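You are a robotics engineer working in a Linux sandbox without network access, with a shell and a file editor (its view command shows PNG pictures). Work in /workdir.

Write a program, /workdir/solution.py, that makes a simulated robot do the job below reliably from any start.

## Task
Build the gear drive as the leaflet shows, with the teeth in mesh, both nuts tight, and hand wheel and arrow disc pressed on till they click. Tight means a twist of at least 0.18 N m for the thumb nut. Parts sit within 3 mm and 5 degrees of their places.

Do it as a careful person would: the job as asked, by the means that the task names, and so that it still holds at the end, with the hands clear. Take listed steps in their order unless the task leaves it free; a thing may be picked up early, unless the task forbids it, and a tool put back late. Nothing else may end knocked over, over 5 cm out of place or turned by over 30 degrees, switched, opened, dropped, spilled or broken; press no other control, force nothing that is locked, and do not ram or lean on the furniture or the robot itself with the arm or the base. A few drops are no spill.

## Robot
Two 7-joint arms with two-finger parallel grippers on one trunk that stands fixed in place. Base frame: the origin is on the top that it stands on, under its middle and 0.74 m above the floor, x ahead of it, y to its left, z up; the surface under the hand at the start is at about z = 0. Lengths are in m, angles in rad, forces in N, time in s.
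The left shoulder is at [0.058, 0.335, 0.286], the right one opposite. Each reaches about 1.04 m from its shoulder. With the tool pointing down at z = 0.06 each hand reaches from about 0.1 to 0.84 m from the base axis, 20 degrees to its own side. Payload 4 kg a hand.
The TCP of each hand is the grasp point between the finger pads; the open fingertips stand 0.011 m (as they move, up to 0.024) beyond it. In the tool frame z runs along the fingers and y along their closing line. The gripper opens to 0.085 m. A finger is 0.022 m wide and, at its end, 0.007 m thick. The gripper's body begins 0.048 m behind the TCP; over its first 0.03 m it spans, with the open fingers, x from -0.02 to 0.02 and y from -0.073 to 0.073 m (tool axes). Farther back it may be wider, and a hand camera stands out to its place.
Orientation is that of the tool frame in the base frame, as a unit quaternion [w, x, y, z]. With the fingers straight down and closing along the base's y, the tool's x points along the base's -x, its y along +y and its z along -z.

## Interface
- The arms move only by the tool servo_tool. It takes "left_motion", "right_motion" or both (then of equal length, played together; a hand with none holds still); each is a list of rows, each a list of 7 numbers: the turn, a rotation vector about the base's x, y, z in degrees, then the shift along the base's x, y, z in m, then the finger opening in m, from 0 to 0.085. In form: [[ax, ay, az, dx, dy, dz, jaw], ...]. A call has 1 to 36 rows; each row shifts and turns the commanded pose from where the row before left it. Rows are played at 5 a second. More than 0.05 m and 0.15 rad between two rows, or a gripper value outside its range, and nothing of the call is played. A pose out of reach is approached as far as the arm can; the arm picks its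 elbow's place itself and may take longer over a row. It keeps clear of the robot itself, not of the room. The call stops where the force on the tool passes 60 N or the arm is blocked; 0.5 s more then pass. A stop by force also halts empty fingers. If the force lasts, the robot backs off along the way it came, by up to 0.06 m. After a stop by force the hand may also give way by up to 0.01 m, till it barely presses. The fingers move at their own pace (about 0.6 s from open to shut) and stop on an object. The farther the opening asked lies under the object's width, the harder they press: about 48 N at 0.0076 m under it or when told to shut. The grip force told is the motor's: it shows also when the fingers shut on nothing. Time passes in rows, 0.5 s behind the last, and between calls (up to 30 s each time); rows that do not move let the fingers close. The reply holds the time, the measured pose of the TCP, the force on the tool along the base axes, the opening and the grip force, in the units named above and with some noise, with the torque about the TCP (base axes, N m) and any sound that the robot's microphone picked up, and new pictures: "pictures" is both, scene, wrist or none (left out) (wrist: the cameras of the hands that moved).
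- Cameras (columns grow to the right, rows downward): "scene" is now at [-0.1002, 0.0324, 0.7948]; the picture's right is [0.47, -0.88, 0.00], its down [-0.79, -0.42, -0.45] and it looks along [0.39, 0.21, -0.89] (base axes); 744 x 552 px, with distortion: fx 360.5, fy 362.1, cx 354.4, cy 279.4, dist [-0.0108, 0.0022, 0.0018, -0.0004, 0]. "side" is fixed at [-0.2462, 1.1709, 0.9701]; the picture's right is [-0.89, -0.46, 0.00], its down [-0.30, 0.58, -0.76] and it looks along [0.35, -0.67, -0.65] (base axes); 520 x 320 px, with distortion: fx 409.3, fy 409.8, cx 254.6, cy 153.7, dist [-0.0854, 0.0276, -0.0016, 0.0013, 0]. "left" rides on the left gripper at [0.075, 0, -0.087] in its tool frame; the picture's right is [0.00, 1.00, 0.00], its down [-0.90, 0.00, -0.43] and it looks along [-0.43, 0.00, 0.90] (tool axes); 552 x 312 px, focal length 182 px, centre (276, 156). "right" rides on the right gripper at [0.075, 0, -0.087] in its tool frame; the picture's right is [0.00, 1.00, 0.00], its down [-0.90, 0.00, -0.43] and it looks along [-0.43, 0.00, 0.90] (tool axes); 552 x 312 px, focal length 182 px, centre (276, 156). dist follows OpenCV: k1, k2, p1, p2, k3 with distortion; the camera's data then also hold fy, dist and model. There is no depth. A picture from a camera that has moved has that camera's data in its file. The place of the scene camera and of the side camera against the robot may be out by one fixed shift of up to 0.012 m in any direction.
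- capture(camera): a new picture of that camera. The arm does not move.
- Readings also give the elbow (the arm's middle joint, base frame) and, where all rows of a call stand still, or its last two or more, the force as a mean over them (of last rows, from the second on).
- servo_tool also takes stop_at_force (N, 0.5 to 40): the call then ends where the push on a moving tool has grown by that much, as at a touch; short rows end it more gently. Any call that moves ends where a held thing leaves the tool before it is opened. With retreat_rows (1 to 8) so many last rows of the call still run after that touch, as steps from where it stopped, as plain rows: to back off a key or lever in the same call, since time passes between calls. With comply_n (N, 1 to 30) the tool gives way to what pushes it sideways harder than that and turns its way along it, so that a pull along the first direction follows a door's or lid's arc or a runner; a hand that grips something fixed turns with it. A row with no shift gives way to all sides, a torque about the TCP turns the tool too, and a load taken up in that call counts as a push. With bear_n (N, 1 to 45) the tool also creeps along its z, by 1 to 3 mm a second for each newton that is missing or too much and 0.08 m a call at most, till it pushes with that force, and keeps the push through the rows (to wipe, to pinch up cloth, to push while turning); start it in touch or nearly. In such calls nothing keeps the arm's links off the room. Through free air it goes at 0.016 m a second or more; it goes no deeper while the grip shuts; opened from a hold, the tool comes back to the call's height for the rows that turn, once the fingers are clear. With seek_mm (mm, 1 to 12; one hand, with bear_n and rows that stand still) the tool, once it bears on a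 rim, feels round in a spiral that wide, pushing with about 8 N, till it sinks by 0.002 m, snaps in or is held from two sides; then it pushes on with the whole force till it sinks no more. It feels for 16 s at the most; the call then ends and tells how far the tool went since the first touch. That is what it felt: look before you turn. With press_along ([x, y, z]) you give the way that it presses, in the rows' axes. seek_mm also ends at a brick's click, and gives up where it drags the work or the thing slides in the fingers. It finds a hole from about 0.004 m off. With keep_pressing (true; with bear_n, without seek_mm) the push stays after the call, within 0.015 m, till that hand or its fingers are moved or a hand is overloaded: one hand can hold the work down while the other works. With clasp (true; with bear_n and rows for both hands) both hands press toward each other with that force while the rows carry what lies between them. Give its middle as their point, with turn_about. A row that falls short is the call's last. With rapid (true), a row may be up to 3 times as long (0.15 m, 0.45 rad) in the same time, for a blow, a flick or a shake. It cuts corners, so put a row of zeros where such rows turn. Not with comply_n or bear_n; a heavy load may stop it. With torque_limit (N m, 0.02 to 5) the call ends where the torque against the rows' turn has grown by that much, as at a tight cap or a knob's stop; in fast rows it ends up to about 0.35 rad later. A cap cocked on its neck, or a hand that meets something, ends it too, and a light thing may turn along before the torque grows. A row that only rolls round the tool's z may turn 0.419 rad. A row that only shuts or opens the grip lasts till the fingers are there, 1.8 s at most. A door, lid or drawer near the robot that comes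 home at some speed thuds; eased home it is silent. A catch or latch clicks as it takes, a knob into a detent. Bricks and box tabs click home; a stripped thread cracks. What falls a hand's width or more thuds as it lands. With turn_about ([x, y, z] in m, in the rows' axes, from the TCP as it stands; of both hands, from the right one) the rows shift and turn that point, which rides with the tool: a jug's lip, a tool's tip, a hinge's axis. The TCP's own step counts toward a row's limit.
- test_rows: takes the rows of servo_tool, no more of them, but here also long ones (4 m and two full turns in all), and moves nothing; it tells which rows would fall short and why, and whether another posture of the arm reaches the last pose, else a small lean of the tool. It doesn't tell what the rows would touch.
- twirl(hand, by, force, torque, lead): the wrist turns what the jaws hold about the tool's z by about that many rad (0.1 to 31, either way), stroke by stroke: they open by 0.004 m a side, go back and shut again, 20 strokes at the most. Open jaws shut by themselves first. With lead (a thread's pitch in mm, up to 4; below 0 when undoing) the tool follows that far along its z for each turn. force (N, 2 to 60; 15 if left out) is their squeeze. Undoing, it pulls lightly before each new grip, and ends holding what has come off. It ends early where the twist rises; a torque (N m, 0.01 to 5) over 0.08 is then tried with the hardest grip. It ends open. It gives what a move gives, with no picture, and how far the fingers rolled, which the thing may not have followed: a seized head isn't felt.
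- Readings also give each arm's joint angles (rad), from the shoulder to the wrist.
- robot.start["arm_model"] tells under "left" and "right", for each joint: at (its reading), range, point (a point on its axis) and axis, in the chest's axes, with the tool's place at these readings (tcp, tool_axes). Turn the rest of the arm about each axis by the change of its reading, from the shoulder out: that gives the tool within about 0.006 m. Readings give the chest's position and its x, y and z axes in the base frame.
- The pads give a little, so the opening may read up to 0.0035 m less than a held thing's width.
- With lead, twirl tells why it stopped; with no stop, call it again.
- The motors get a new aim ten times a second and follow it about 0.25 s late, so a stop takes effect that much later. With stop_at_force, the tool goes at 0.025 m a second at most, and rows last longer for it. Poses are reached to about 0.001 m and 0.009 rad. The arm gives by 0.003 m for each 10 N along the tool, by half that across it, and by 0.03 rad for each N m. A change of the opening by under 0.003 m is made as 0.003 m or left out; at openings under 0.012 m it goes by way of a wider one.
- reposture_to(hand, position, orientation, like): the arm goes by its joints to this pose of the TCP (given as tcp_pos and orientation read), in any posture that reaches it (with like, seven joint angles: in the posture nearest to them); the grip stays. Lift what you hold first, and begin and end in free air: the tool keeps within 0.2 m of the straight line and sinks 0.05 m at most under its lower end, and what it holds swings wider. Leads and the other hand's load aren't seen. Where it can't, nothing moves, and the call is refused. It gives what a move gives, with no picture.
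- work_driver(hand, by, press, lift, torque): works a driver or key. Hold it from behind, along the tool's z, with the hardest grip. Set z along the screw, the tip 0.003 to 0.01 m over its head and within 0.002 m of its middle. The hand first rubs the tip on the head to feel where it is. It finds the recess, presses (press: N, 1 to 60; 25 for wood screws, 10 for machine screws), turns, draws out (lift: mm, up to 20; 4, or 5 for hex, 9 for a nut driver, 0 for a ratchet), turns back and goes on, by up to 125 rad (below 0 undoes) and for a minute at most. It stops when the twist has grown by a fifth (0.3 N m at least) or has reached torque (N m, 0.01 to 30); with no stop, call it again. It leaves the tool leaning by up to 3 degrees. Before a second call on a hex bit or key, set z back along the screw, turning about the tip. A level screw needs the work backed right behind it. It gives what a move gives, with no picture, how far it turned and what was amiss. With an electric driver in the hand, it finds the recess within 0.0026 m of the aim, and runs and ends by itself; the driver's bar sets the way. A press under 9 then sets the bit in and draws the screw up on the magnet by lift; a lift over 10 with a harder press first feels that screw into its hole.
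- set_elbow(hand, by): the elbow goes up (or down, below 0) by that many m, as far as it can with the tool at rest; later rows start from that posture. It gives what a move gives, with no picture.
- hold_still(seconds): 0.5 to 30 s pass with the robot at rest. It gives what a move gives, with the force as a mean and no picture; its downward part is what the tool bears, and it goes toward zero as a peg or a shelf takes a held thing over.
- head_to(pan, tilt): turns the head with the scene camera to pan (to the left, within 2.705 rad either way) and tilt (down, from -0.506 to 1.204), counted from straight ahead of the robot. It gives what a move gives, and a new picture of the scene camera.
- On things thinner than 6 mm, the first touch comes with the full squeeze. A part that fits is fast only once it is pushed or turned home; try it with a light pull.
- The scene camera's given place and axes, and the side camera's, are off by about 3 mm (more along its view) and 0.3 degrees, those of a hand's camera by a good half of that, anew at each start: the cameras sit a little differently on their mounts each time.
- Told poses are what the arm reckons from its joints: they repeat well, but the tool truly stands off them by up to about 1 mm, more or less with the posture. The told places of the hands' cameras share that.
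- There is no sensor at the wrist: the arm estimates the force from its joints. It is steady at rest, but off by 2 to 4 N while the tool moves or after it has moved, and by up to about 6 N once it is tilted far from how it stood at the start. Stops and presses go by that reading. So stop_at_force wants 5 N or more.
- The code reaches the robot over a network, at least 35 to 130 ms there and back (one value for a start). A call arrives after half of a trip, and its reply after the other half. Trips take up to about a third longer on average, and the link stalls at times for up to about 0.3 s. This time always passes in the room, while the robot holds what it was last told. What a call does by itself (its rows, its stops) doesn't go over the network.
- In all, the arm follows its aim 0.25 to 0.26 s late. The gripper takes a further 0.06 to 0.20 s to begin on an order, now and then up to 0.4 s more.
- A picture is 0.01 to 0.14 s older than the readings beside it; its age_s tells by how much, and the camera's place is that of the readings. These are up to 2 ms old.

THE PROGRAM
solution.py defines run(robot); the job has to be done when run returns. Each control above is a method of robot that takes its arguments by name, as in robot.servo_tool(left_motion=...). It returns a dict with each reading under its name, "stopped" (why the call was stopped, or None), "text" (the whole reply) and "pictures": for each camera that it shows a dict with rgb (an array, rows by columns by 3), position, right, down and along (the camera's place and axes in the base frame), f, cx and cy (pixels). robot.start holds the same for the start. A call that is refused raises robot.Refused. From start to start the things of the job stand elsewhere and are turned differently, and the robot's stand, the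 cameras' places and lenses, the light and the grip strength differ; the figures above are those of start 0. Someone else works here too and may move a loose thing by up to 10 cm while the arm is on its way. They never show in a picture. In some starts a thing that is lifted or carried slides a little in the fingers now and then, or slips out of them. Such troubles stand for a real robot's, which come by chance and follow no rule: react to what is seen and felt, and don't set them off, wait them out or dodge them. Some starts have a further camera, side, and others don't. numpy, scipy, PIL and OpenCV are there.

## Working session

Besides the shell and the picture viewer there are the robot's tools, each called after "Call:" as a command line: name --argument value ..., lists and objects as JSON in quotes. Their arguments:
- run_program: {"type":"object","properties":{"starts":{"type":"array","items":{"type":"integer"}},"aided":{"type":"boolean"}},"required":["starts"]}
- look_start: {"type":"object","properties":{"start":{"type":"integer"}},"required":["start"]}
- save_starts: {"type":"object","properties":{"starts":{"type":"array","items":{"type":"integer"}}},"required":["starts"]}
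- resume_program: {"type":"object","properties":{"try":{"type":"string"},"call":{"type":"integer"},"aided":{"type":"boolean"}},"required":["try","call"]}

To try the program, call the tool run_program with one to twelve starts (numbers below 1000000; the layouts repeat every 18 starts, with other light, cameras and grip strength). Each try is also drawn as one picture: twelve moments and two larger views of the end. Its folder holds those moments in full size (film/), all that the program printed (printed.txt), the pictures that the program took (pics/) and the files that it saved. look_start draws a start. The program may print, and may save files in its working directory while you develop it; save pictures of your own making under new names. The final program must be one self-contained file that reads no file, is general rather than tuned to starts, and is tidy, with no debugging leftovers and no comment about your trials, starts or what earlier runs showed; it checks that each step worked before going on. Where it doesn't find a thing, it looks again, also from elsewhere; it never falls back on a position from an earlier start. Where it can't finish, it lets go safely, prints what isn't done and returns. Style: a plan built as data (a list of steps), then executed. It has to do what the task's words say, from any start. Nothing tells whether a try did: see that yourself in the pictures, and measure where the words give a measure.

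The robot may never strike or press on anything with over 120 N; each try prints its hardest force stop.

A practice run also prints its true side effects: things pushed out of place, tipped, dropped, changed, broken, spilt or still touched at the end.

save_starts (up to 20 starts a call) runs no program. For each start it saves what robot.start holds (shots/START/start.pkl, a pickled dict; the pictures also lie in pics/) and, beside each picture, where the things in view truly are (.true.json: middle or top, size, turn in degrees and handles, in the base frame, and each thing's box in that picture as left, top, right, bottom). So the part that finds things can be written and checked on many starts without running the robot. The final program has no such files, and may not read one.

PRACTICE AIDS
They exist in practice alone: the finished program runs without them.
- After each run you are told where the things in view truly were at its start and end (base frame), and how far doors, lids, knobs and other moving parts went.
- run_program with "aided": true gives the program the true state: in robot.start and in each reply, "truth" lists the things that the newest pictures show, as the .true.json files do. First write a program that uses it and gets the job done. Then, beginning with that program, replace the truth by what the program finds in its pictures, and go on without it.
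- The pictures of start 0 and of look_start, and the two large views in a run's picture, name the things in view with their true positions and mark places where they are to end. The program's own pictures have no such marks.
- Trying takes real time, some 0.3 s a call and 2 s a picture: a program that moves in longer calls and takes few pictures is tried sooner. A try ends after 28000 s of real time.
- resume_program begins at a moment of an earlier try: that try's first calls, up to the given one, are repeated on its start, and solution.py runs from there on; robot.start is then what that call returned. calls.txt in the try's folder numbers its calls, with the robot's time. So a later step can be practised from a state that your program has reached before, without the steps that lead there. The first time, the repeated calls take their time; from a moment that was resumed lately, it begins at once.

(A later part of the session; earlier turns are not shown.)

```bash
cd /workdir && cat dev/src/35_arm.py
```

```text
# ---------------------------------------------------------------- the hand

DOWN = np.diag([-1.0, 1.0, -1.0, 1.0])
OPEN = 0.085
TRAVEL = 0.135          # height of the TCP on its way from place to place
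TALLEST = 0.07          # of what else lies on the table
AMPLE = 0.035           # distance to keep from the leaflet
YAWS = np.arange(0, TURN, 18 * DEG)
TILTS = (-65 * DEG, 45 * DEG)     # between these the hand and its camera stay off the table

# Balls (x, y, z, radius) round the hand and the wrist, in the tool's frame.
HAND = np.array([(0.08, 0, -0.104, 0.02), (-0.036, 0, -0.105, 0.022), (0, 0, -0.09, 0.04),
                 (0, 0, -0.15, 0.047), (0, 0, -0.21, 0.047), (0, 0, -0.31, 0.055),
                 (0.055, 0.03, -0.15, 0.018), (0.055, -0.03, -0.15, 0.018),
                 (0, 0.045, -0.04, 0.028), (0, -0.045, -0.04, 0.028),
                 (0, 0.022, 0.008, 0.016), (0, -0.022, 0.008, 0.016)])
# Rods (end, end, radius) round the trunk and the arms' columns.
STAND = [((0, 0, 0), (0, 0, 0.05), 0.05), ((-0.08, 0, 0.1), (0.052, 0, 0.1), 0.033),
         ((0, 0, 0.11), (-0.12, 0, 0.78), 0.025),
         ((0.06, 0.33, 0), (0.06, 0.33, 0.29), 0.05), ((0.06, -0.33, 0), (0.06, -0.33, 0.29), 0.05)]


def tool_frame(poses):
    x, y, z, yaw, tilt = np.moveaxis(np.asarray(poses, float), -1, 0)
    return frame(x, y, z, yaw, -tilt) @ DOWN


def pose_of(tool):
    yaw, tilt = np.arctan2(-tool[..., 0, 1], tool[..., 1, 1]), np.arctan2(-tool[..., 2, 0], -tool[..., 2, 2])
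    return np.concatenate([tool[..., :3, 3], np.stack([yaw, tilt], -1)], -1)


def poses_that_put(points, targets, yaws, tilts):
    """The tool poses that bring points of the tool's frame to the targets."""
    poses = np.stack(np.broadcast_arrays(0.0, 0.0, 0.0, yaws, tilts), -1)
    poses[:, :3] = targets - (tool_frame(poses)[:, :3, :3] @ np.asarray(points)[..., None])[..., 0]
    return poses


def fingertip(width):
    """How far the fingertips stand beyond the TCP at an opening."""
    return np.sqrt(0.0571 ** 2 - (width / 2 - 0.0049) ** 2) - 0.0327


def gripper_blocks(width):
    """The corners of the pads, the links and the palm, in the tool's frame."""
    tip, y = fingertip(width) / MM, width / 2 / MM
    pad = [(11, y + 1, tip), (11, y + 8, tip), (11, y + 1, tip - 38), (11, y + 16, tip - 30)]
    link = [(13.5, y + 6, tip - 38), (8, y + 29, tip - 36), (19.5, y + 3, tip - 46), (19.5, 8, -80), (8, 75, -75)]
    palm = [(14, 0, -48), (14, 40, -48), (40, 0, -80), (40, 40, -80)]
    return [np.vstack([np.multiply(block, (front, side, 1)) for front in (-1, 1)]) * MM
            for block in (pad, link, palm) for side in (-1, 1)]


def crowding(poses, points, shut, opened):
    """How much the gripper, at any opening between the two, is hemmed in by the points.

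    It is 0 with room to spare, 1 at a touch and up to 9 where they are well in its way.
    """
    room = np.ones(len(poses))
    for index, tool in enumerate(tool_frame(poses) if len(points) else []):
        x, y, z = carry(np.linalg.inv(tool), points).T
        back = (fingertip(shut) - z) / MM
        deep = np.where((x > 0) & (back > 100), 100, np.interp(back, [30, 45, 80, 100], [11, 20, 20, 55]))
        wide = opened / 2 + np.interp(back, [0, 12, 30, 36, 50], [7.5, 9, 16, 30, 73 - opened / 2 / MM]) * MM
        inner = np.where(back < 60, shut / 2 - np.abs(y), -1)
        room[index] = np.max([np.abs(x) - deep * MM, np.abs(y) - wide, inner, -2.5 * back * MM], 0).min()
    return np.clip(1 - room / (4 * MM), 0, 3) ** 2


def ways_to_right(part, place):
    """Tool poses that hold a fallen part so that swinging the hand over stands it up, and their cost."""
    axis, tip = place[:3, 2], fingertip(part.width)
    yaw, tilt, slide, deep = combinations(np.arctan2(axis[1], axis[0]) + YAWS, np.linspace(*TILTS, 12),
                                          [0, -3.5, 3.5, -7, 7], [1, 4, 8])
    poses = poses_that_put(np.c_[slide * MM, 0 * slide, tip - deep * MM], carry(place, [0, 0, part.waist]), yaw, tilt)
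    tools = tool_frame(poses)
    x, y, z = (axis @ tools[:, :3, :3]).T
    left_over = np.abs(np.arctan2(-x, -z) - np.arctan2(-x, -z).clip(*TILTS))
    cost = (left_over / (10 * DEG) + np.abs(y) / (4 * DEG) + tilt ** 2 + np.arccos(-z.clip(-1, 1)) ** 2
            + (slide / 9) ** 2 - deep / 8)
    corners = carry(tools, [(-0.011, 0, tip), (0.011, 0, tip)])[..., 2].min(1)
    sound = (np.abs(y) < 10 * DEG) & (corners > part.lowest(place) + MM) & (left_over < lean_of(place) - 60 * DEG)
    return poses[sound], cost[sound]


def ways_to_take(part, place):
    """Tool poses that have the part between the pads, and their cost."""
    if has_fallen(place):
        return ways_to_right(part, place)
    yaws, slides = ([0, np.pi], np.arange(-45, 46, 15)) if part is BAR else (YAWS, [0, -3, 3, -6, 6])
    yaw, tilt, slide, rise = combinations(yaw_of(place) + yaws, np.arange(-60, 46, 15) * DEG, slides, [0, 0.3, 0.6, 1])
    axis = place[:3, 2]
    ahead, aside = axis[0] * np.cos(yaw) + axis[1] * np.sin(yaw), axis[1] * np.cos(yaw) - axis[0] * np.sin(yaw)
    edge = np.clip(tilt / (30 * DEG), -1, 1) * 7 + slide
    corner = (11 - edge * np.sign(tilt)) * np.sin(np.abs(tilt)) * MM
    height = np.interp(rise, [0, 1], part.tips) + corner
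    poses = poses_that_put(np.c_[edge * MM, 0 * edge, 0 * edge + fingertip(part.width)],
                           place[:3, 3] + np.outer(height, axis), yaw, tilt + np.arctan2(-ahead, axis[2]))
    cost = np.abs(tilt) / (30 * DEG) + (slide / max(slides)) ** 2 + 1.2 * rise ** 2 + np.abs(aside) / (8 * DEG)
    sound = (tilt == 0) | ((np.abs(edge) <= 7) & (height < part.prisms[0].high - 3 * MM) & (part is not BAR))
    return poses[sound], cost[sound]


# ---------------------------------------------------------------- the arms

class Arm:
    """One arm: what it can reach, how it moves and what its camera sees."""

    UPPER, FORE, WRIST = 0.4208, 0.3143, 0.3095

    def __init__(self, robot, name, side, sounds):
        self.robot, self.name, self.side, self.sounds = robot, name, side, sounds
        self.shoulder = np.array([0.06, 0.33 * side, 0.286])
        self.reading = robot.start
        self.aim, self.jaw = self.tool, OPEN
        self.mount = within(self.tool, camera_frame(robot.start["pictures"][name]))
        self.correction = np.eye(4)     # from the camera's told place to its true one
        self.bed = None                 # the bed's frame as this arm has measured it
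        self.load, self.grip = None, None     # the part in the fingers, and its frame in the tool's

    @property
    def tool(self):
        tool = frame(*self.reading[self.name + "_tcp_pos"])
        tool[:3, :3] = Rotation.from_quat(np.roll(self.reading[self.name + "_orientation"], -1)).as_matrix()
        return tool

    @property
    def width(self):
        return self.reading[self.name + "_width"]

    @property
    def joints(self):
        return self.reading[self.name + "_joint angles"]

    @property
    def twist(self):
        return self.reading[self.name + "_wrist_torque"][2]

    @property
    def foot(self):
        """The height of the load's foot, or of its lowest point if it is not upright."""
        place = self.tool @ self.grip
        return self.load.lowest(place) if lean_of(place) > 6 * DEG else place[2, 3]

    @property
    def tips(self):
        """The height of the fingertips' lowest corner."""
        return carry(self.tool, [(x, 0, fingertip(self.width)) for x in (-0.011, 0.011)])[:, 2].min()

    def poses_to_stand(self, points, spins):
        """The tool poses that have the load at the points, as upright as can be, turned by the spins."""
        tilt = np.arctan2(-self.grip[0, 2], -self.grip[2, 2]).clip(*TILTS)
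        turned = yaw_of(tool_frame([0, 0, 0, 0, tilt]) @ self.grip)
        return poses_that_put(self.grip[:3, 3], points, np.asarray(spins) - turned, tilt)

    def balls(self):
        """Balls round the hand and what it holds, in the tool's frame."""
        if self.load is not BAR:
            return HAND
        along = carry(self.grip, np.outer(np.linspace(-0.11, 0.11, 11), [1, 0, 0]))
        return np.vstack([HAND, np.c_[along, np.full(len(along), 0.014)]])

    def postures(self, poses, spare=1.0):
        """Which of the poses lie within the joints' ranges; the centres and radii of balls round the arm."""
        tools = tool_frame(poses)
        wrist = tools[:, :3, 3] - self.WRIST * tools[:, :3, 2] - self.shoulder
        span, azimuth = length(wrist), np.arctan2(wrist[:, 1], wrist[:, 0])
        upper, fore = self.UPPER, self.FORE
        lift = (np.arccos(wrist[:, 2] / span)
                - np.arccos(np.clip((upper ** 2 - fore ** 2 + span ** 2) / (2 * upper * span), -1, 1)))
        bend = np.arccos(np.clip((span ** 2 - upper ** 2 - fore ** 2) / (2 * upper * fore), -1, 1))
        forearm = frame(yaw=azimuth, pitch=lift + bend)
        hand = within(forearm, tools)
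        swing, flex = np.arctan2(hand[:, 1, 2], hand[:, 0, 2]), np.arccos(hand[:, 2, 2].clip(-1, 1))
        roll = np.arctan2(-hand[:, 2, 1], hand[:, 2, 0])
        able = ((span > 0.255 + 0.01 * spare) & (span < 0.725 - 0.008 * spare) & (flex > 0.08)
                & (flex < 2.0 - 0.1 * spare) & (np.abs(swing) < 2.0) & (np.abs(roll) < 3.0 - 0.2 * spare))
        balls = self.balls()
        arm = (wrist + self.shoulder)[:, None] - forearm[:, None, :3, 2] * np.c_[[0.1, 0.2, 0.3]]
        return able, np.concatenate([carry(tools, balls[:, :3]), arm], 1), np.r_[balls[:, 3], [0.055] * 3]

    def reaches(self, poses, spare=1.0):
        """Which of the poses the arm can take up, clear of the robot itself."""
        able, centres, radii = self.postures(poses, spare)
        other_arm = (self.shoulder * [1, -1, 1], self.shoulder * [1, -1, 2.5], 0.075)
        for start, end, radius in [*STAND, other_arm]:
            rod = np.subtract(end, start)
            nearest = start + np.clip((centres - start) @ rod / (rod @ rod), 0, 1)[..., None] * rod
            able &= (length(centres - nearest) - radii).min(1) > radius + (5 + 5 * spare) * MM
        return able

    def rows(self, frames):
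        path = np.array([self.aim, *frames])
        turns = Rotation.from_matrix(path[1:, :3, :3] @ np.swapaxes(path[:-1, :3, :3], 1, 2))
        shifts = np.diff(path[:, :3, 3].round(4), axis=0)     # the robot counts in tenths of a millimetre
        rows = np.c_[turns.as_rotvec() / DEG, shifts, np.full(len(frames), self.jaw)]
        return {self.name + "_motion": rows.tolist()}

    def can_follow(self, frames):
        """Asks the robot whether it could lead the tool through the frames."""
        few = np.unique(np.linspace(0, len(frames) - 1, 36).round().astype(int))
        text = self.robot.test_rows(**self.rows(frames[few]))["text"]
        if "every row is in reach" not in text: log("   test_rows:", pose_of(frames[-1]), text[:300])  #DEV
        return "every row is in reach" in text

    def play(self, frames, **options):
        """Leads the tool through the frames, one a row. Returns why it stopped early, if it did."""
        for first in range(0, len(frames), 36):
            chunk = frames[first:first + 36]
            self.reading = self.robot.servo_tool(**self.rows(chunk), **options)
            self.sounds.add(str(self.reading.get("heard")))
            self.aim = chunk[-1]
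            trace(self, chunk, options)  #DEV
            if self.reading["stopped"] or "bear_n" in options:
                self.aim = self.tool
                return self.reading["stopped"]
        return None

    def line(self, goal, stride=0.04):
        count = max(1, int(np.ceil((apart(self.aim, goal) / [stride, 0.14]).max())))
        return between(self.aim, goal, np.arange(1, count + 1) / count)

    def glide(self, frames):
        """Moves through free air and comes to rest."""
        stopped = self.play([*frames, frames[-1]])
        if stopped:
            raise Setback(f"the {self.name} arm was stopped on its way ({stopped})")
        off = (apart(self.aim, self.tool) / [1.5 * MM, 1 * DEG]).max()
        self.aim = between(self.aim, self.tool, [1 if off > 1 else 0.4])[0]
        if off > 8:
            raise OutOfReach(f"the {self.name} arm fell short of its aim")

    def lower(self, by, force):
        """Goes down gently. Tells whether it met something before the end."""
        return bool(self.play(self.line(frame(z=-by) @ self.aim, 3 * MM), stop_at_force=force))

    def rise(self):
        """Goes straight up to the height for travel, or as far as the arm can."""
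        if self.aim[2, 3] < TRAVEL - 5 * MM:
            with suppress(OutOfReach):
                self.glide(self.line(frame(z=TRAVEL - self.aim[2, 3]) @ self.aim, 0.025))

    def set_jaw(self, opening):
        self.jaw = float(np.clip(opening, 0, OPEN))
        self.play([self.aim])

    def let_go(self):
        part, self.load = self.load, None
        self.set_jaw(part.width + 10 * MM)

    def raise_elbow(self):
        self.reading = self.robot.set_elbow(hand=self.name, by=0.2)
        self.aim = self.tool

    def unwind(self, pose):
        """Goes to a parking pose by the joints, to end with none of them wound up."""
        turn = np.roll(Rotation.from_matrix(tool_frame(pose)[:3, :3]).as_quat(), 1)
        like = [self.side * float(wrap(np.pi - pose[3])), 0.25, 0, 1.6, 0, 1.3, 0]
        self.reading = self.robot.reposture_to(hand=self.name, position=pose[:3].tolist(),
                                               orientation=turn.tolist(), like=like)
        self.aim = self.tool

    def swing(self, start, end):
        """The poses on the way between two places, each (azimuth, radius, z, yaw, tilt).

        Azimuth and radius are those of the wrist, from the shoulder.
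        """
        def poses(count):
            azimuth, radius, z, yaw, tilt = np.linspace(start, end, count + 1).T
            xy = (complex(*self.shoulder[:2]) + radius * np.exp(1j * azimuth)
                  + self.WRIST * np.sin(tilt) * np.exp(1j * yaw))
            return np.c_[xy.real, xy.imag, z, yaw, tilt]

        steps = np.diff(poses(10), axis=0)
        return poses(int(10 * max(length(steps[:, :3]).max() / 0.04, length(steps[0, 3:]) / 0.13) + 0.95))[1:]

    def routes(self, goal):
        """Ways to a pose, as lists of poses: the plain swing first, then ever wider detours."""
        poses = np.array([pose_of(self.aim), goal])
        x, y, _ = (carry(tool_frame(poses), [[0, 0, -self.WRIST]])[:, 0] - self.shoulder).T
        azimuth = np.arctan2(y, x)
        start, last = np.c_[azimuth, np.hypot(x, y), poses[:, 2], azimuth + (poses[:, 3] - azimuth) % TURN, poses[:, 4]]
        dice = np.random.default_rng(0)
        for width in np.linspace(0, 1, 1000) ** 0.25:
            end = last - [0, 0, 0, np.copysign(TURN, last[3] - start[3]) * (dice.random() < width - 0.6), 0]
            up, over = (np.r_[place[:2], max(place[2], TRAVEL), place[3:]] for place in (start, end))
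            bends = up + np.sort(dice.random((2, 1)), 0) * (over - up)
            bends[:, 1:4] += width * dice.uniform([-0.25, 0, -0.6], [0.2, 0.25, 0.6], (2, 3))
            bends[:, 4] *= 1 - width * dice.random(2)
            up[:2] += width * dice.uniform(-1, 1, 2) * [0.1, 0.04]
            corners = [start, up, *bends, over, end] if width else [start, up, over, end]
            yield np.vstack([*(self.swing(a, b) for a, b in itertools.pairwise(corners)), goal])

    def travel(self, goal, is_clear, onward=()):
        """Goes to a pose, if there is a way there and on through the onward frames."""
        sound = (route for route in self.routes(goal)
                 if self.reaches(route[min(2, len(route) - 1):], 0).all() and is_clear(self, route))
        for route in itertools.islice(sound, 0, 30, 5):
            if self.can_follow(np.array([*tool_frame(route), *onward])):
                self.glide([*self.line(tool_frame(route[0])), *tool_frame(route[1:])])
                return True
        log("   no route", self.name, pose_of(self.aim), goal)  #DEV
        return False

    def look(self):
        """A picture from this hand, with the gripper masked, and the tool's frame as it was taken."""
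        picture = self.robot.capture(camera=self.name)["pictures"][self.name]
        view = View(picture, self.correction)
        view.tool = camera_frame(picture) @ np.linalg.inv(self.mount)
        mask = np.zeros(view.hidden.shape, np.uint8)
        for block in gripper_blocks(self.width):
            cv2.fillConvexPoly(mask, cv2.convexHull(np.int32(view.project(carry(view.tool, block)).round())), 1)
        view.hidden = mask > 0
        keep(self, picture, view)  #DEV
        return view
```

```bash
cd /workdir && sed -n 1,340p dev/src/40_job.py
```

```text
# ---------------------------------------------------------------- the job

class Table:
    """What the pictures have shown of the top: where it is bare, and where the leaflet stands."""

    def __init__(self, scene):
        self.patch = Patch((0.3, 0), 0.9, 5 * MM)
        self.bare = np.zeros(self.patch.xy.shape[:2], bool)
        self.leaflet = find_leaflet(scene)

    def add(self, view):
        wood, seen = (view.flatten(view.shows(*colours), self.patch, 0) > 0.5 for colours in (["wood"], view.colours))
        seen &= length(self.patch.xy - view.eye[:2]) < 1.5 * view.eye[2]
        self.bare = np.where(seen, wood, self.bare)

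    def room(self, arm, poses):
        """How far the arm stays from the leaflet at each pose, up to what is ample."""
        _, centres, radii = arm.postures(poses)
        x, y, z = np.moveaxis(carry(np.linalg.inv(self.leaflet), centres), -1, 0)
        depth, side, top = LEAFLET
        gaps = np.max([z * np.sin(LEAN) - x * np.cos(LEAN), x - depth, np.abs(y) - side - 0.015, z - top], 0)
        return np.minimum((gaps - radii).min(1), AMPLE)

    def clutter(self, arm, poses):
        """How much of the hand and arm, behind the fingers, hangs low over other things at each pose."""
        _, centres, radii = arm.postures(poses)
        over = self.patch.read(self.patch.distance(~self.bare), centres) < radii
        behind = length(centres - poses[:, None, :3]) > 0.08
        return (np.maximum(TALLEST - centres[..., 2] + radii, 0) * (over & behind)).max(1) / 0.01

    def is_clear(self, arm, route):
        room = self.room(arm, route)
        return room.min() > min(room[0], room[-1]) - 3 * MM


class Job:
    """Carries out the steps, and keeps track of what lies where."""

    def __init__(self, robot):
        self.robot, self.table = robot, Table(View(robot.start["pictures"]["scene"]))
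        self.sounds = set()             # what was heard since a part was last taken up
        self.turned = 0.0               # how far that part has been screwed down
        self.arms = [Arm(robot, "left", 1, self.sounds), Arm(robot, "right", -1, self.sounds)]
        self.out = list(self.arms)      # the arms that are not parked
        self.overview = []              # the views in which parts are sought
        self.close_ups = []             # views of single parts, which may show others too
        self.visited = []               # (part, point): where the overview no longer holds
        self.bed = None
        self.built = {}                 # mounting step: its part's frame in the bed's
        self.begin_step()

    def begin_step(self):
        self.last_seen = None                           # where the step's part was last
        self.upset = False                              # whether it may have fallen over
        self.bumps = np.zeros((0, 3))                   # where the fingers met something unseen
        self.hits = {}                                  # (view, part, upset): its sightings there
        self.tries = dict.fromkeys(self.arms, 0)

    def do(self, step):
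        """Tries a step till it works. Tells whether it did."""
        self.begin_step()
        for _ in range(ATTEMPTS):
            try:
                log("==", step)  #DEV
                self.free_hands(step)
                if step.mounting not in (step, *self.built):
                    self.mount(step.mounting)
                getattr(self, step.action)(step)
                return True
            except (Setback, self.robot.Refused) as why:
                print(f"{step}: {why}")
        return False

    def free_hands(self, step):
        for arm in self.out:
            arm.rise()
            if arm.load and arm.width > arm.load.width - 4 * MM:
                self.set_aside(arm, step)
            arm.load = None

    def finish(self, step):
        """Puts down what is still held and takes the hands away."""
        for action in (lambda: self.free_hands(step), self.park):
            try:
                action()
            except (Setback, self.robot.Refused) as why:
                print(f"clearing the hands: {why}")

    # ------------------------------------------------------------ getting about

    def park(self, but=None):
        for arm in [arm for arm in self.out if arm is not but]:
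            azimuth = arm.side * np.array([70, 55, 85]) * DEG
            spots = np.c_[0.39 * np.cos(azimuth), 0.39 * np.sin(azimuth), [0.01] * 3] + arm.shoulder
            arm.jaw = arm.jaw if arm.load else OPEN
            poses = poses_that_put([0, 0, 0], spots, azimuth + np.pi, 0)
            if not any(arm.travel(pose, self.table.is_clear) for pose in poses):
                arm.play(arm.line(frame(z=0.35 - arm.aim[2, 3]) @ arm.aim))
                arm.unwind(poses[0])
                log("   forced park", arm.name)  #DEV
            elif abs(arm.joints[2]) > 1:
                log("   unwinding", arm.name, arm.joints)  #DEV
                with suppress(self.robot.Refused):
                    arm.unwind(pose_of(arm.aim))
            self.out.remove(arm)

    def approach(self, arm, stops, costs, ends=None):
        """Takes the arm to the best of the stops from which it can go on to the end. Returns its index."""
        ends = stops if ends is None else ends
        room = np.minimum(self.table.room(arm, stops), self.table.room(arm, ends))
        costs = costs + 0.15 * np.abs(wrap(stops[:, 3] - pose_of(arm.aim)[3])) + ((AMPLE - room) / 0.012) ** 2
        possible = arm.reaches(stops) & arm.reaches(ends) & (room > 0)
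        for afresh in (False, True) if possible.any() else ():
            if abs(arm.joints[2]) > 1:
                log("   elbow", arm.name, arm.joints)  #DEV
                arm.raise_elbow()
            self.park(but=None if afresh or abs(arm.joints[2]) > 1.5 else arm)
            self.out, left = [arm], possible.copy()
            for _ in range(6):
                best = np.flatnonzero(left)[costs[left].argmin()]
                if arm.travel(stops[best], self.table.is_clear, [tool_frame(ends[best])]):
                    log("   at", arm.name, stops[best, :3] / MM, stops[best, 3:] / DEG, f"cost {costs[best]:.2f} room {room[best]:.3f}")  #DEV
                    return best
                left &= length(wrap(stops[:, 3:] - stops[best, 3:])) > 14 * DEG
                if not left.any():
                    break
        raise OutOfReach(f"the {arm.name} arm cannot get there")

    def look_at(self, arm, point, distance=0.225, slant=0.0, yaw=None):
        """A picture of a point from above, or from about `slant` off the vertical."""
        yaws, tilts, ray = combinations((yaw or 0) + YAWS, np.array([0, -25, -45, 20]) * DEG,
                                        np.array([2, 11, 20, 27]) * DEG)
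        ahead = arm.mount[:3, 3] + distance * np.c_[-np.sin(ray), 0 * ray, np.cos(ray)]
        poses = poses_that_put(ahead, point, yaws, tilts)
        poses[:, 2] = np.maximum(poses[:, 2], TRAVEL - 0.015)
        costs = np.abs(ray + tilts - slant) / (15 * DEG) + np.abs(tilts) / (25 * DEG)
        self.approach(arm, poses, costs + (0 if yaw is None else 2 * np.abs(wrap(yaws - yaw))))
        view = arm.look()
        if not arm.load:
            self.table.add(view)
        return view

    # ------------------------------------------------------------ finding things

    def survey(self):
        self.park()
        scene = View(self.robot.capture(camera="scene")["pictures"]["scene"])
        self.overview, self.close_ups, self.visited = [*(arm.look() for arm in self.arms), scene], [], []
        self.table.leaflet = find_leaflet(scene)
        for view in self.overview:
            self.table.add(view)

    def wider_looks(self):
        """Widens the overview step by step. Yields how alike a thing must look to be worth a visit."""
        yield 0.6
        self.overview, self.close_ups = self.overview + self.close_ups, []
        yield 0.6
        self.survey()
        yield 0.55
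        for arm, (x, y) in itertools.product(self.arms, [(0.15, 0.55), (0.4, 0.5), (0.38, 0.15), (0.15, 0.15)]):
            with suppress(OutOfReach):
                self.overview.append(self.look_at(arm, [x, arm.side * y, 0], distance=0.36))
                yield 0.6
        yield from [0.35] * 2

    def leads(self, part):
        """Places where the part may lie, the likeliest first."""
        if self.last_seen is not None and part is not BED:
            place, self.last_seen = self.last_seen, None
            yield place
        for least in self.wider_looks():
            for view in self.overview:
                if (view, part, self.upset) not in self.hits:
                    self.hits[view, part, self.upset] = list(self.sightings(view, part, *view.field()))
            hits = [hit for view in self.overview for hit in self.hits[view, part, self.upset]]
            hits.sort(key=lambda hit: -hit[0])
            log("   hits", least, [(round(s, 2), *np.int32(p[:2, 3] / MM).tolist()) for s, p in hits[:5]])  #DEV
            fresh = (place for likeness, place in hits if likeness > least
                     and not any(kind is part and length(xy - place[:2, 3]) < 0.03 for kind, xy in self.visited))
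            yield from itertools.islice(fresh, 3)

    def sightings(self, view, part, centre, reach):
        """(likeness, frame) for what looks like the loose part, and more so than like another."""
        taken = view.covered([] if part is BED else self.assembly(self.bed) + [(PINS, self.bed)])
        rivals = [other for other in (TALL, NUT, DISC) if other is not part and other.colour == part.colour]
        for likeness, place in scan(view, part, centre, reach, part.rests if self.upset else part.rests[:1]):
            best_rival = max([hit[0] for other in rivals for hit in spot(view, other, place[:2, 3], 0.012)], default=0)
            if likeness > best_rival - 0.1 and view.read(taken, carry(place, [[[0, 0, 5 * MM]]])) < 0.5:
                astray = 0 if part is BED else max(0, apart(place, self.bed)[0] - 0.55)
                yield likeness - 0.3 * (likeness < best_rival) - 2 * float(astray), place

    def assembly(self, bed):
        return [(step.part, bed @ place) for step, place in self.built.items()]

    def assembly_points(self):
        things = [(BED, self.bed), *self.assembly(self.bed)]
        return np.vstack([carry(place, part.rims[part.rims[:, 6] < 0, :3][::2]) for part, place in things])

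    def find_bed(self, arm):
        """Finds the bed and which way round it lies."""
        for lead in itertools.chain([] if self.bed is None else [self.bed], self.leads(BED)):
            view = self.look_at(arm, lead[:3, 3], slant=11 * DEG, yaw=yaw_of(lead) + np.pi / 2)
            self.visited.append((BED, lead[:2, 3]))
            for place in [lead, *(hit[1] for hit in scan(view, BED, lead[:2, 3], 0.13))]:
                ways = [fit(BED, [view], way, UPRIGHT, self.assembly(way), (6, 4, 3, 2, 1.5))
                        for way in (place, place @ frame(yaw=np.pi))]
                place, share = max(ways, key=lambda way: label_contrast(view, way[0]))
                log("   bed", place[:3, 3] / MM, yaw_of(place) / DEG, share, [label_contrast(view, way[0]) for way in ways])  #DEV
                if share > 0.35 and label_contrast(view, place) > 0.3:
                    return place, view
        raise Setback("the bed is nowhere to be seen")

    def calibrate(self, arm):
        """Looks at the bed from several sides, and works out both its place and the camera's."""
        if arm.bed is not None:
            return
        arm.correction, arm.jaw = np.eye(4), OPEN
        self.bed, first = self.find_bed(arm)
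        bed, heading = self.bed @ frame(z=-self.bed[2, 3]), pose_of(first.tool)[3]
        views = [first] + [self.look_at(arm, carry(bed, [x, 0, 0]), 0.22, 20 * DEG, heading + turn)
                           for x, turn in ((-0.06, 0), (0.06, 0), (0.06, np.pi), (-0.06, np.pi))]

        def attempt(dx, dy):
            shift = within(bed, first.camera)[:2, :2] @ [dx, dy]
            guess = np.r_[dx, dy, 0, 0, 0, 0, shift, 0] * MM

            def as_seen(change):
                values = guess + change
                moved = bed @ frame(values[6], values[7], 0, values[8])
                return [view.camera @ within(view.camera @ nudge(values), moved) for view in views]

            freedom = [2 * MM] * 3 + [0.05 * DEG] * 3 + [5 * MM, 5 * MM, 0.1]
            change, share = align(BED, views, as_seen, freedom, self.assembly(bed), (5, 4, 3, 2, 1.5, 1.5))
            return guess + change, share

        attempts = map(attempt, *combinations([-3, 0, 3], np.arange(-4.5, 5, 1.5)))
        values, share = max(attempts, key=lambda result: result[1])
        log("   calibrated", arm.name, values[:3] / MM, values[3:6] / DEG, f"share {share:.2f}")  #DEV
        if share < 0.35:
            raise Setback("the views of the bed disagree")
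        arm.correction = nudge(values)
        self.bed = arm.bed = bed @ frame(values[6], values[7], 0, values[8])
        compare(BED, self.bed)  #DEV

    def check_bed(self, arm, view):
        """Makes sure that the bed still lies about where it was measured, and follows any creep."""
        others = self.assembly(arm.bed) + ([(arm.load, view.tool @ arm.grip)] if arm.load else [])
        place, share = fit(BED, [view], arm.bed, (MM, MM, 0, 0, 0, 0.01), others, (2, 1.5))
        log("   bed check", within(arm.bed, place)[:2, 3] / MM, f"{yaw_of(within(arm.bed, place)) / DEG:.2f} share {share:.2f}")  #DEV
        moved = apart(place @ within(arm.bed, view.tool), view.tool)[0]
        if share < 0.25 or moved > 2 * MM:
            for each in self.arms:
                each.bed = None
            raise Setback("the bed has moved")
        self.bed = arm.bed = between(arm.bed, place, [0.4 if moved < MM else 0.8])[0]

    def recognise(self, view, part, lead):
        """The frame of the part that the view shows nearest to a point, or None."""
        hits = [hit for hit in self.sightings(view, part, lead, 0.13) if hit[0] > 0.4]
        log("   near", [(round(s, 2), *np.int32(p[:3, 3] / MM).tolist()) for s, p in hits][::2])  #DEV
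        while hits:
            nearest = min((place for _, place in hits), key=lambda place: length(place[:3, 3] - lead))
            same = [place for _, place in hits if apart(place, nearest)[0] < part.radius]
            place, share = max((fit_any_spin(part, [view], place, LEVEL) for place in same[:2]), key=lambda r: r[1])
            if share > (0.2 if self.upset else 0.3):
                return place
            hits = [hit for hit in hits if apart(hit[1], nearest)[0] >= part.radius]
        return None

    def find(self, step):
        """Finds the step's part. Returns the arm that looks down on it, its view and the part's frame."""
        part = step.part
        for place in self.leads(part):
            for _ in range(3):
                arm, lead = self.arm_to_fetch(step, place), place[:3, 3]
                self.visited.append((part, lead[:2]))
                try:
                    self.calibrate(arm)
                    arm.jaw = OPEN
                    view = self.look_at(arm, lead, yaw=yaw_of(place) + np.pi / 2 if part is BAR else None)
                except OutOfReach:
                    self.tries[arm] += 1
                    break
                place = self.recognise(view, part, lead)
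                if place is None:
                    break
                if length(place[:2, 3] - lead[:2]) < 0.03:
                    self.visited.append((part, place[:2, 3]))
                    self.close_ups.append(view)
                    self.last_seen = place
                    return arm, view, place
        self.upset = True
        raise Setback(f"the {part.name} is nowhere to be seen")

    # ------------------------------------------------------------ fetching and carrying

    def serves(self, arm, step):
        """Whether the arm can work at the step's place with its fingers straight down."""
        yaws, heights = combinations(yaw_of(self.bed) + np.array([0, np.pi]), [step.z + 25, step.entry + 45])
        points = carry(self.bed, np.c_[0 * heights + step.x, 0 * heights, heights] * MM)
        return arm.reaches(poses_that_put([0, 0, 0], points, yaws, 0)).reshape(2, 2).all(1).any()

    def arm_to_fetch(self, step, place):
        poses, costs = ways_to_take(step.part, place)

        def bother(arm):
            best = np.sort(np.where(arm.reaches(poses), costs, 20))[:len(costs) // 30 + 1]
            return best.mean() + 3 * (not self.serves(arm, step)) + 0.3 * (arm not in self.out) + 0.4 * self.tries[arm]

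        return min(self.arms, key=bother)

    def awkwardness(self, arm, step, place, poses):
        """For each way to take the part, how badly it suits the way in which the part has to go on."""
        holds, spins, costs = within(place, tool_frame(poses)), self.spins(step), []
        for spin in spins[::1 + len(spins) // 30]:
            ends = pose_of(self.bed @ frame(step.x * MM, 0, step.entry * MM, spin) @ holds)
            costs.append(np.where(arm.reaches(ends, 1.3), 4 * np.sin(ends[:, 3] - yaw_of(self.bed)) ** 2, 5))
        return np.min(costs, 0)

    def take(self, arm, step, view, place):
        """Takes up a part that the view shows from above. Tells whether it lay level."""
        part, views = step.part, [view]
        self.tries[arm] += 1
        if self.upset and part is not BAR:
            views.append(self.look_at(arm, place[:3, 3], 0.19, 40 * DEG))
            self.last_seen = place = attitude(part, views, place, surroundings(view, part, place)[2])
        things, specks, level = surroundings(view, part, place)
        things = np.vstack([things, self.assembly_points()])
        arm.jaw = opened = part.width + 14 * MM
        for _ in range(2):
            planned = place = resting_place(part, views, place, level)
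            poses, costs = ways_to_take(part, place)
            able = arm.reaches(poses)
            poses, costs = poses[able], costs[able] + self.table.clutter(arm, poses[able])
            costs += 0 if has_fallen(place) else self.awkwardness(arm, step, place, poses)
            crowded = [crowding(poses, points, part.width, opened) for points in (things, self.bumps, specks)]
            costs += np.dot([2, 0.3, 0.2], crowded)
            roomy = crowded[0] < 1 + self.tries[arm]
            if not roomy.any():
                self.tries[arm] += 8
```

```bash
cd /workdir && sed -n 340,660p dev/src/40_job.py
```

```text
                self.tries[arm] += 8
                raise OutOfReach(f"the {arm.name} hand has no room beside the {part.name}")
            pose = self.hover(arm, poses[roomy], costs[roomy])
            views.append(arm.look())
            again, share = fit(part, views[-1:], place, LEVEL)
            log("   again", within(place, again)[:2, 3] / MM, f"share {share:.2f}")  #DEV
            if share < 0.25 or apart(again, place)[0] > 6 * MM:
                raise Setback(f"the {part.name} is not where it was")
            place = resting_place(part, views, place, level)
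            if lean_of(within(planned, place)) < 6 * DEG:
                break
        compare(part, place)  #DEV
        shift = carry(place, [0, 0, part.waist]) - carry(planned, [0, 0, part.waist])
        self.grasp(arm, part, place, frame(*shift) @ tool_frame(pose))
        return lean_of(place) < 6 * DEG

    def take_back(self, arm, part, place):
        """Takes a part off its shaft again."""
        arm.jaw = part.width + 10 * MM
        poses, costs = ways_to_take(part, place)
        costs += 2 * crowding(poses, self.assembly_points(), part.width, arm.jaw)
        self.grasp(arm, part, place, tool_frame(self.hover(arm, poses, costs)))

    def hover(self, arm, poses, costs):
        """Stops a little short of the best of the poses that the arm can get to. Returns that pose."""
        stops = poses_that_put([0, 0, 0.035], poses[:, :3], poses[:, 3], poses[:, 4])
        return poses[self.approach(arm, stops, costs, poses)]

    def grasp(self, arm, part, place, goal):
        """Goes on to the goal, shuts the fingers on the part, sees how it sits in them and lifts it."""
        opened, self.upset = arm.jaw, True
        for force in (7, 9):
            if not arm.play(arm.line(goal, 3 * MM), stop_at_force=force) or apart(arm.tool, goal)[0] < 2 * MM:
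                break
        else:
            tips = combinations([-0.011, 0, 0.011], np.array([-1, 1]) * (opened / 2 + 3 * MM), [fingertip(opened)])
            self.bumps = np.vstack([self.bumps, carry(arm.tool, tips.T)])
            raise Setback(f"the fingers met something beside the {part.name}")
        arm.set_jaw(part.width - 10 * MM)
        if abs(arm.width - part.width) > 2.5 * MM:
            arm.set_jaw(opened)
            raise Setback(f"the fingers did not close on the {part.name}")
        view = arm.look()
        grip = within(view.tool, place)
        grip[1, 3] = 0
        held, share = fit(part, [view], view.tool @ grip, IN_HAND, reaches=(3, 2, 1.5))
        arm.load, arm.grip = part, within(view.tool, held)
        self.sounds.clear()
        self.turned = 0.0
        log("   grip", grip[:3, 3] / MM, arm.grip[:3, 3] / MM, f"w {arm.width} share {share:.2f}")  #DEV
        self.carry_on(arm, arm.rise)

    def carry_on(self, arm, move):
        """Makes a move with a load, and notes where to look for it should it have been lost."""
        try:
            return move()
        finally:
            self.last_seen = frame(*arm.tool[:2, 3], 0, yaw_of(arm.tool @ arm.grip))

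    def check_grip(self, arm, view):
        """Makes sure that the load is still held, and measures how far it has slid along the fingers."""
        part, expected = arm.load, view.tool @ arm.grip
        held, share = fit(part, [view], expected, IN_HAND, reaches=(3, 2, 1.5))
        slid, slid_share = max((fit(part, [view], view.tool @ frame(z=by * MM) @ arm.grip, ON_AXIS, reaches=(2, 1.5))
                                for by in range(-10, 11, 2)), key=lambda result: result[1])
        log("   grip check", (within(view.tool, held) - arm.grip)[:3, 3] / MM, f"{apart(held, expected)[1] / DEG:.1f} w {arm.width} share {share:.2f} slid", (within(view.tool, slid) - arm.grip)[:3, 3] / MM, f"{slid_share:.2f}")  #DEV
        compare(part, expected)  #DEV
        if slid_share > share + 0.1 * (apart(held, expected)[0] < MM) and apart(slid, expected)[0] > 1.5 * MM:
            expected, held, share = slid, slid, slid_share
        if abs(arm.width - part.width) > 2.5 * MM or share < 0.25 or apart(held, expected)[0] > 2 * MM:
            raise Setback(f"the {part.name} has slipped in the fingers")
        trust = 1 if apart(held, expected)[1] > 2 * DEG else 0.5
        arm.grip = within(view.tool, between(expected, held, [trust])[0])

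    def set_aside(self, arm, step):
        """Stands the load on a bare spot, from where an arm can take it straight to its place."""
        patch, part = self.table.patch, arm.load
        room = patch.distance(~self.table.bare)
        spots = patch.xy[::5, ::5][(room[::5, ::5] > 0.04) & (length(patch.xy[::5, ::5] - self.bed[:2, 3]) < 0.4)]
        index, spins = combinations(range(len(spots)), YAWS).reshape(2, -1)
        points = np.c_[spots[index.astype(int)], 0 * spins]
        ends = arm.poses_to_stand(points, spins)
        ends[:, 2] -= min(part.lowest(tool_frame(ends[:1]) @ arm.grip), default=0)
        straight = poses_that_put([0, 0, 0.025], points, spins, 0)
        handy = np.max([each.reaches(straight).reshape(-1, len(YAWS)).mean(1) * (1 if self.serves(each, step) else 0.5)
                        for each in self.arms], 0)
        margin = patch.read(room, carry(tool_frame(ends) @ arm.grip, part.rims[::5, :3])).min(1)
        costs = (10 * (1 - handy[index.astype(int)]) + 20 * (margin < 0.025) - 30 * np.minimum(margin, 0.06)
                 + 2 * length(points - self.bed[:3, 3]) + length(points - arm.aim[:3, 3])
                 + 3 * self.table.clutter(arm, ends))
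        stops = ends + [0, 0, 0.035, 0, 0]
        for _ in range(4):
            point = points[self.carry_on(arm, lambda: self.approach(arm, stops, costs, ends))]
            view, near = arm.look(), Patch(point, part.width / 2 + 0.015, MM)
            foreign = ~view.shows("wood") & ~view.covered([(part, view.tool @ arm.grip)])
            if not near.grow(view.flatten(foreign, near, 0) > 0.5, -5 * MM).any():
                break
            costs += 50 * (length(points - point) < 0.08)
        for force in (6, 8):
            arm.lower(min(arm.foot + 4 * MM, arm.tips - 0.5 * MM), force)
            if min(arm.foot, arm.tips) < 8 * MM:
                break
        self.last_seen = frame(*point, yaw_of(arm.tool @ arm.grip))
        arm.let_go()
        arm.rise()

    # ------------------------------------------------------------ the steps

    def mount(self, step):
        """Puts a part on its shaft, peg or stud, and sees that it sits there."""
        if step not in self.built:
            self.deliver(step)
        arm = max(self.arms, key=lambda arm: 2 * (arm in self.out) + self.serves(arm, step))
        place = self.inspect(arm, step)
        askew = step.part in (WHEEL, DISC) and abs(yaw_of(place)) > 3 * DEG
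        if askew or place[2, 3] > (step.z + 3) * MM:
            self.take_back(arm, step.part, arm.bed @ place)
            del self.built[step]
            self.carry_on(arm, lambda: self.slide_on(arm, step))
            raise Setback(f"the {step.part.name} did not sit right and was put on again")
        self.built[step] = step.seat(yaw_of(place))

    def deliver(self, step):
        """Fetches a part and slides it on, by way of the table if it needs another grip or the other hand."""
        if self.bed is None:
            self.bed = next(self.leads(BED), None)
            if self.bed is None:
                raise Setback("the bed is nowhere to be seen")
        for _ in range(5):
            arm, view, place = self.find(step)
            with suppress(OutOfReach):
                if self.take(arm, step, view, place):
                    return self.carry_on(arm, lambda: self.slide_on(arm, step))
            log("   another way")  #DEV
            self.free_hands(step)
        raise Setback(f"no arm can bring the {step.part.name} to its place")

    def spins(self, step):
        """The turns against the bed at which a part may go on."""
        if step.meshes:
            driver = next(place for done, place in self.built.items() if done.part is step.meshes)
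            return -yaw_of(driver) * SMALL / LARGE + np.arange(LARGE) * TURN / LARGE
        return np.arange(0, TURN - 0.01, step.part.symmetry if step.part.symmetry >= np.pi else 6 * DEG)

    def slide_on(self, arm, step):
        """Brings the load over its place, lowers it as far as the fingertips may go and lets go."""
        part, spins = step.part, yaw_of(arm.bed) + self.spins(step)
        above = np.array([step.x, 0, step.entry + 10]) * MM
        stops = arm.poses_to_stand(carry(arm.bed, above), spins)
        ends = stops - [0, 0, above[2] - step.z * MM, 0, 0]
        costs = 3 * crowding(ends, self.assembly_points(), part.width, part.width + 10 * MM)
        roomy = costs < 5
        costs += np.abs(np.sin(stops[:, 3] - yaw_of(arm.bed)))
        spin = spins[roomy][self.approach(arm, stops[roomy], costs[roomy], ends[roomy])]
        for dx, dy in GROPING:
            view = arm.look()
            self.check_grip(arm, view)
            self.check_bed(arm, view)
            pose = arm.poses_to_stand(carry(arm.bed, above), [spin])[0]
            pose[:3] += carry(frame(yaw=pose[3]), [dx * MM, dy * MM, 0])
            arm.glide(arm.line(tool_frame(pose)))
            bottom = step.z * MM + max(-5 * MM, arm.foot - arm.tips)
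            if bottom > (step.z + 5 if step.meshes else step.entry - 4) * MM:
                raise Setback(f"the {part.name} has slid too far up the fingers")
            for turn in (0, 4, -8, 12, 0) if step.meshes else (0, 0):
                arm.lower(arm.foot - bottom, 7)
                log("   lowered", f"gap {arm.foot / MM - step.z:.1f}", within(arm.bed, arm.tool @ arm.grip)[:2, 3] / MM - [step.x, 0])  #DEV
                if arm.foot < max((step.z + 2.2) * MM, bottom + 1.5 * MM):
                    self.built[step] = step.seat(yaw_of(within(arm.bed, arm.tool @ arm.grip)))
                    return arm.let_go()
                if turn and arm.foot < (step.entry - 2) * MM:
                    held = arm.aim @ arm.grip
                    arm.play(arm.line(held @ frame(z=2 * MM, yaw=turn * DEG) @ np.linalg.inv(arm.grip)))
            arm.glide(arm.line(frame(z=above[2] - arm.foot) @ arm.aim, 0.02))
        raise Setback(f"the {part.name} does not go down")

    def inspect(self, arm, step):
        """Looks for the part on its shaft, seated or not. Returns its frame in the bed's."""
        arm.rise()
        for slant in (None, 15 * DEG, 30 * DEG):
            self.calibrate(arm)
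            seat = arm.bed @ self.built.get(step, step.seat())
            view = self.look_at(arm, seat[:3, 3], 0.2, slant) if slant else arm.look()
            if slant:
                self.check_bed(arm, view)
            elif apart(view.tool, seat)[0] > TRAVEL:
                continue
            fits = [fit(step.part, [view], seat @ frame(z=up * MM), ON_AXIS, reaches=(3, 2, 1.5))
                    for up in np.arange(0, step.entry - step.z + 1, 3)]
            place, share = max(fits, key=lambda found: found[1] - 0.1 * ((found[0] - seat)[2, 3] > 3 * MM))
            log("   inspect", within(seat, place)[:3, 3] / MM, f"{yaw_of(within(seat, place)) / DEG:.1f} share {share:.2f} {view.colour_share(step.part, place):.2f}")  #DEV
            compare(step.part, place)  #DEV
            if share > 0.2 and 2 * share + view.colour_share(step.part, place) > 1.2:
                return within(arm.bed, place)
        self.built.pop(step.mounting, None)
        raise Setback(f"the {step.part.name} is not at its place")

    def confirm(self, arm, step):
        """Makes sure that the part is down on its seat."""
        if self.inspect(arm, step)[2, 3] > (step.z + 3) * MM:
            raise Setback(f"the {step.part.name} is not down on its seat")

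    def nut_poses(self, bed, step, yaws, tilt):
        """The tool poses that have the fingertips at the nut, as far as it has been run down."""
        height = (step.z + 3 + 11 * abs(np.sin(tilt))) * MM + max(0, 6 * MM - PITCH * self.turned / TURN)
        return poses_that_put([0, 0, fingertip(NUT.width)], carry(bed, [step.x * MM, 0, height]), yaws, tilt)

    def free_yaws(self, step, arm, tilt):
        """The longest run of yaws, in rising order, through which an arm can turn the nut."""
        yaws = np.arange(0, 2 * TURN, 6 * DEG)
        poses = self.nut_poses(self.bed, step, yaws, tilt)
        able = np.all([arm.reaches(poses + [0, 0, up, 0, 0]) for up in (-6 * MM, 0.03)], 0)
        able &= self.table.room(arm, poses) > 0.015
        runs = [run[able[run]] for run in np.split(np.arange(len(yaws)), np.flatnonzero(~able))]
        return yaws[max(runs, key=len)][:54]

    def reach_for_nut(self, step):
        """Puts the open fingers round the nut. Returns the arm, its tilt and the yaws between which it can turn."""
        def merit(way):
            arm, tilt = way
            return (len(self.free_yaws(step, arm, tilt)) * (1 - abs(tilt) if tilt else 4)
                    * (1 + 0.2 * (arm in self.out)) * 0.7 ** self.tries[arm])

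        arm, tilt = max(itertools.product(self.arms, np.arange(-20, 21, 10) * DEG), key=merit)
        self.tries[arm] += 1
        self.calibrate(arm)
        yaws, arm.jaw = self.free_yaws(step, arm, tilt), NUT.width + 10 * MM
        ends = self.nut_poses(arm.bed, step, yaws, tilt)
        off_middle = np.abs(np.arange(len(yaws)) - len(yaws) / 2) / 5
        yaw = yaws[self.approach(arm, ends + [0, 0, 0.03, 0, 0], off_middle, ends)]
        self.check_bed(arm, arm.look())
        if arm.play(arm.line(tool_frame(self.nut_poses(arm.bed, step, [yaw], tilt)[0]), 3 * MM), stop_at_force=9):
            raise Setback("the fingers met something beside the nut")

        def can_turn_to(end):
            poses = self.nut_poses(arm.bed, step, np.linspace(yaw, end + 0.1 * np.sign(end - yaw), 12), tilt)
            return self.table.room(arm, poses).min() > 0.01 and arm.can_follow(tool_frame(poses))

        limits = yaws[[-1, 0]] if tilt else yaw + arm.joints[6] + np.array([2.65, -2.65])
        start, end = (next(filter(can_turn_to, np.linspace(limit, yaw, 20)), yaw) for limit in limits)
        if start - end < 35 * DEG:
            raise OutOfReach(f"the {arm.name} arm has no room to turn the nut")
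        return arm, tilt, start, end

    def tighten(self, step):
        """Runs a nut down its stud, stroke by stroke, and pulls it tight."""
        arm, tilt, start, end = self.reach_for_nut(step)
        middle, opened = (start + end) / 2, arm.jaw

        def yaw():
            return middle + wrap(pose_of(arm.aim)[3] - middle)

        def bit_by_bit(angle):
            return np.linspace(0, angle, int(abs(angle) / (0.14 if tilt else 0.38)) + 2)

        def stroke(begin, angle, squeeze, **options):
            """Takes the nut, turns it and lets go. Returns the twist that it stood at the end."""
            first, *rest = tool_frame(self.nut_poses(arm.bed, step, yaw() + bit_by_bit(begin - yaw()), tilt))
            arm.glide([*arm.line(first), *rest])
            arm.set_jaw(NUT.width - squeeze)
            if not 0 < NUT.width + MM - arm.width < 2.7 * MM:
                arm.set_jaw(opened)
                self.inspect(arm, step)
                raise Setback("the fingers did not close on the nut")
            nut, turns = arm.aim @ frame(z=fingertip(NUT.width), pitch=tilt), bit_by_bit(angle)[1:]
            stopped = arm.play(nut @ frame(z=PITCH * turns / TURN, yaw=turns) @ within(nut, arm.aim), **options)
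            twist = arm.twist
            arm.set_jaw(opened)
            self.turned += begin - yaw()
            log("   stroke", f"{(begin - yaw()) / DEG:.0f}/{angle / DEG:.0f} twist {twist - arm.twist:.2f} turns {self.turned / TURN:.1f}", (arm.tool - arm.aim)[:3, 3] / MM, (stopped or "")[25:60])  #DEV
            return np.inf if stopped and options else twist - arm.twist

        # The grip is light till the nut resists, lest the bed turn along; the hard one goes by small angles.
        pulls = []
        for _ in range(80):
            if max(pulls[-3:], default=0) < 0.15:
                angle = min(start - end, max(5.8 * TURN - self.turned, 100 * DEG))
                if stroke(start, angle, 3 * MM, torque_limit=0.2) < 0.08 and self.turned < 8 * TURN:
                    continue
            pulls.append(stroke(start - len(pulls) % 5 * 6 * DEG, 6 * DEG, NUT.width))
            if pulls[-1] > TIGHT and max(pulls[-4:-1], default=0) > TIGHT:
                return self.confirm(arm, step)
        raise Setback("the nut does not come tight")

    def heard_click(self):
        return any("snap" in sound or "click" in sound for sound in self.sounds)

    def press(self, step):
        """Presses a part down with the fingertips till it clicks."""
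        arm = max(self.arms, key=lambda arm: 3 * self.serves(arm, step) + (arm in self.out) - 0.6 * self.tries[arm])
        self.tries[arm] += 1
        self.calibrate(arm)
        arm.jaw = step.part.width - 24 * MM
        yaws = yaw_of(arm.bed) + np.array([0, 180, 15, 195, -15, 165]) * DEG
        top = carry(arm.bed, [step.x * MM, 0, step.z * MM + step.part.prisms[0].high])
        ends = poses_that_put([0, 0, fingertip(arm.jaw)], top, yaws, 0)
        self.approach(arm, ends + [0, 0, 0.008, 0, 0], np.arange(6) // 2, ends)
        for force in (25, 40):
            arm.lower(0.025, force)
            log("   pressed", force, f"{(arm.tool[2, 3] - ends[0, 2]) / MM:.1f}", arm.reading[arm.name + "_force"], self.sounds)  #DEV
            if self.heard_click():
                break
        else:
            arm.play([arm.aim] * 10, bear_n=45)
        self.confirm(arm, step)
        if not self.heard_click():
            raise Setback(f"the {step.part.name} did not click")


def run(robot):
    job, steps = Job(robot), list(PLAN)
    while steps and job.do(steps[0]):
        steps.pop(0)
    job.finish((steps or PLAN)[0])
    print("Not done: " + "; ".join(map(str, steps)) if steps else "The gear drive is built.")
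```

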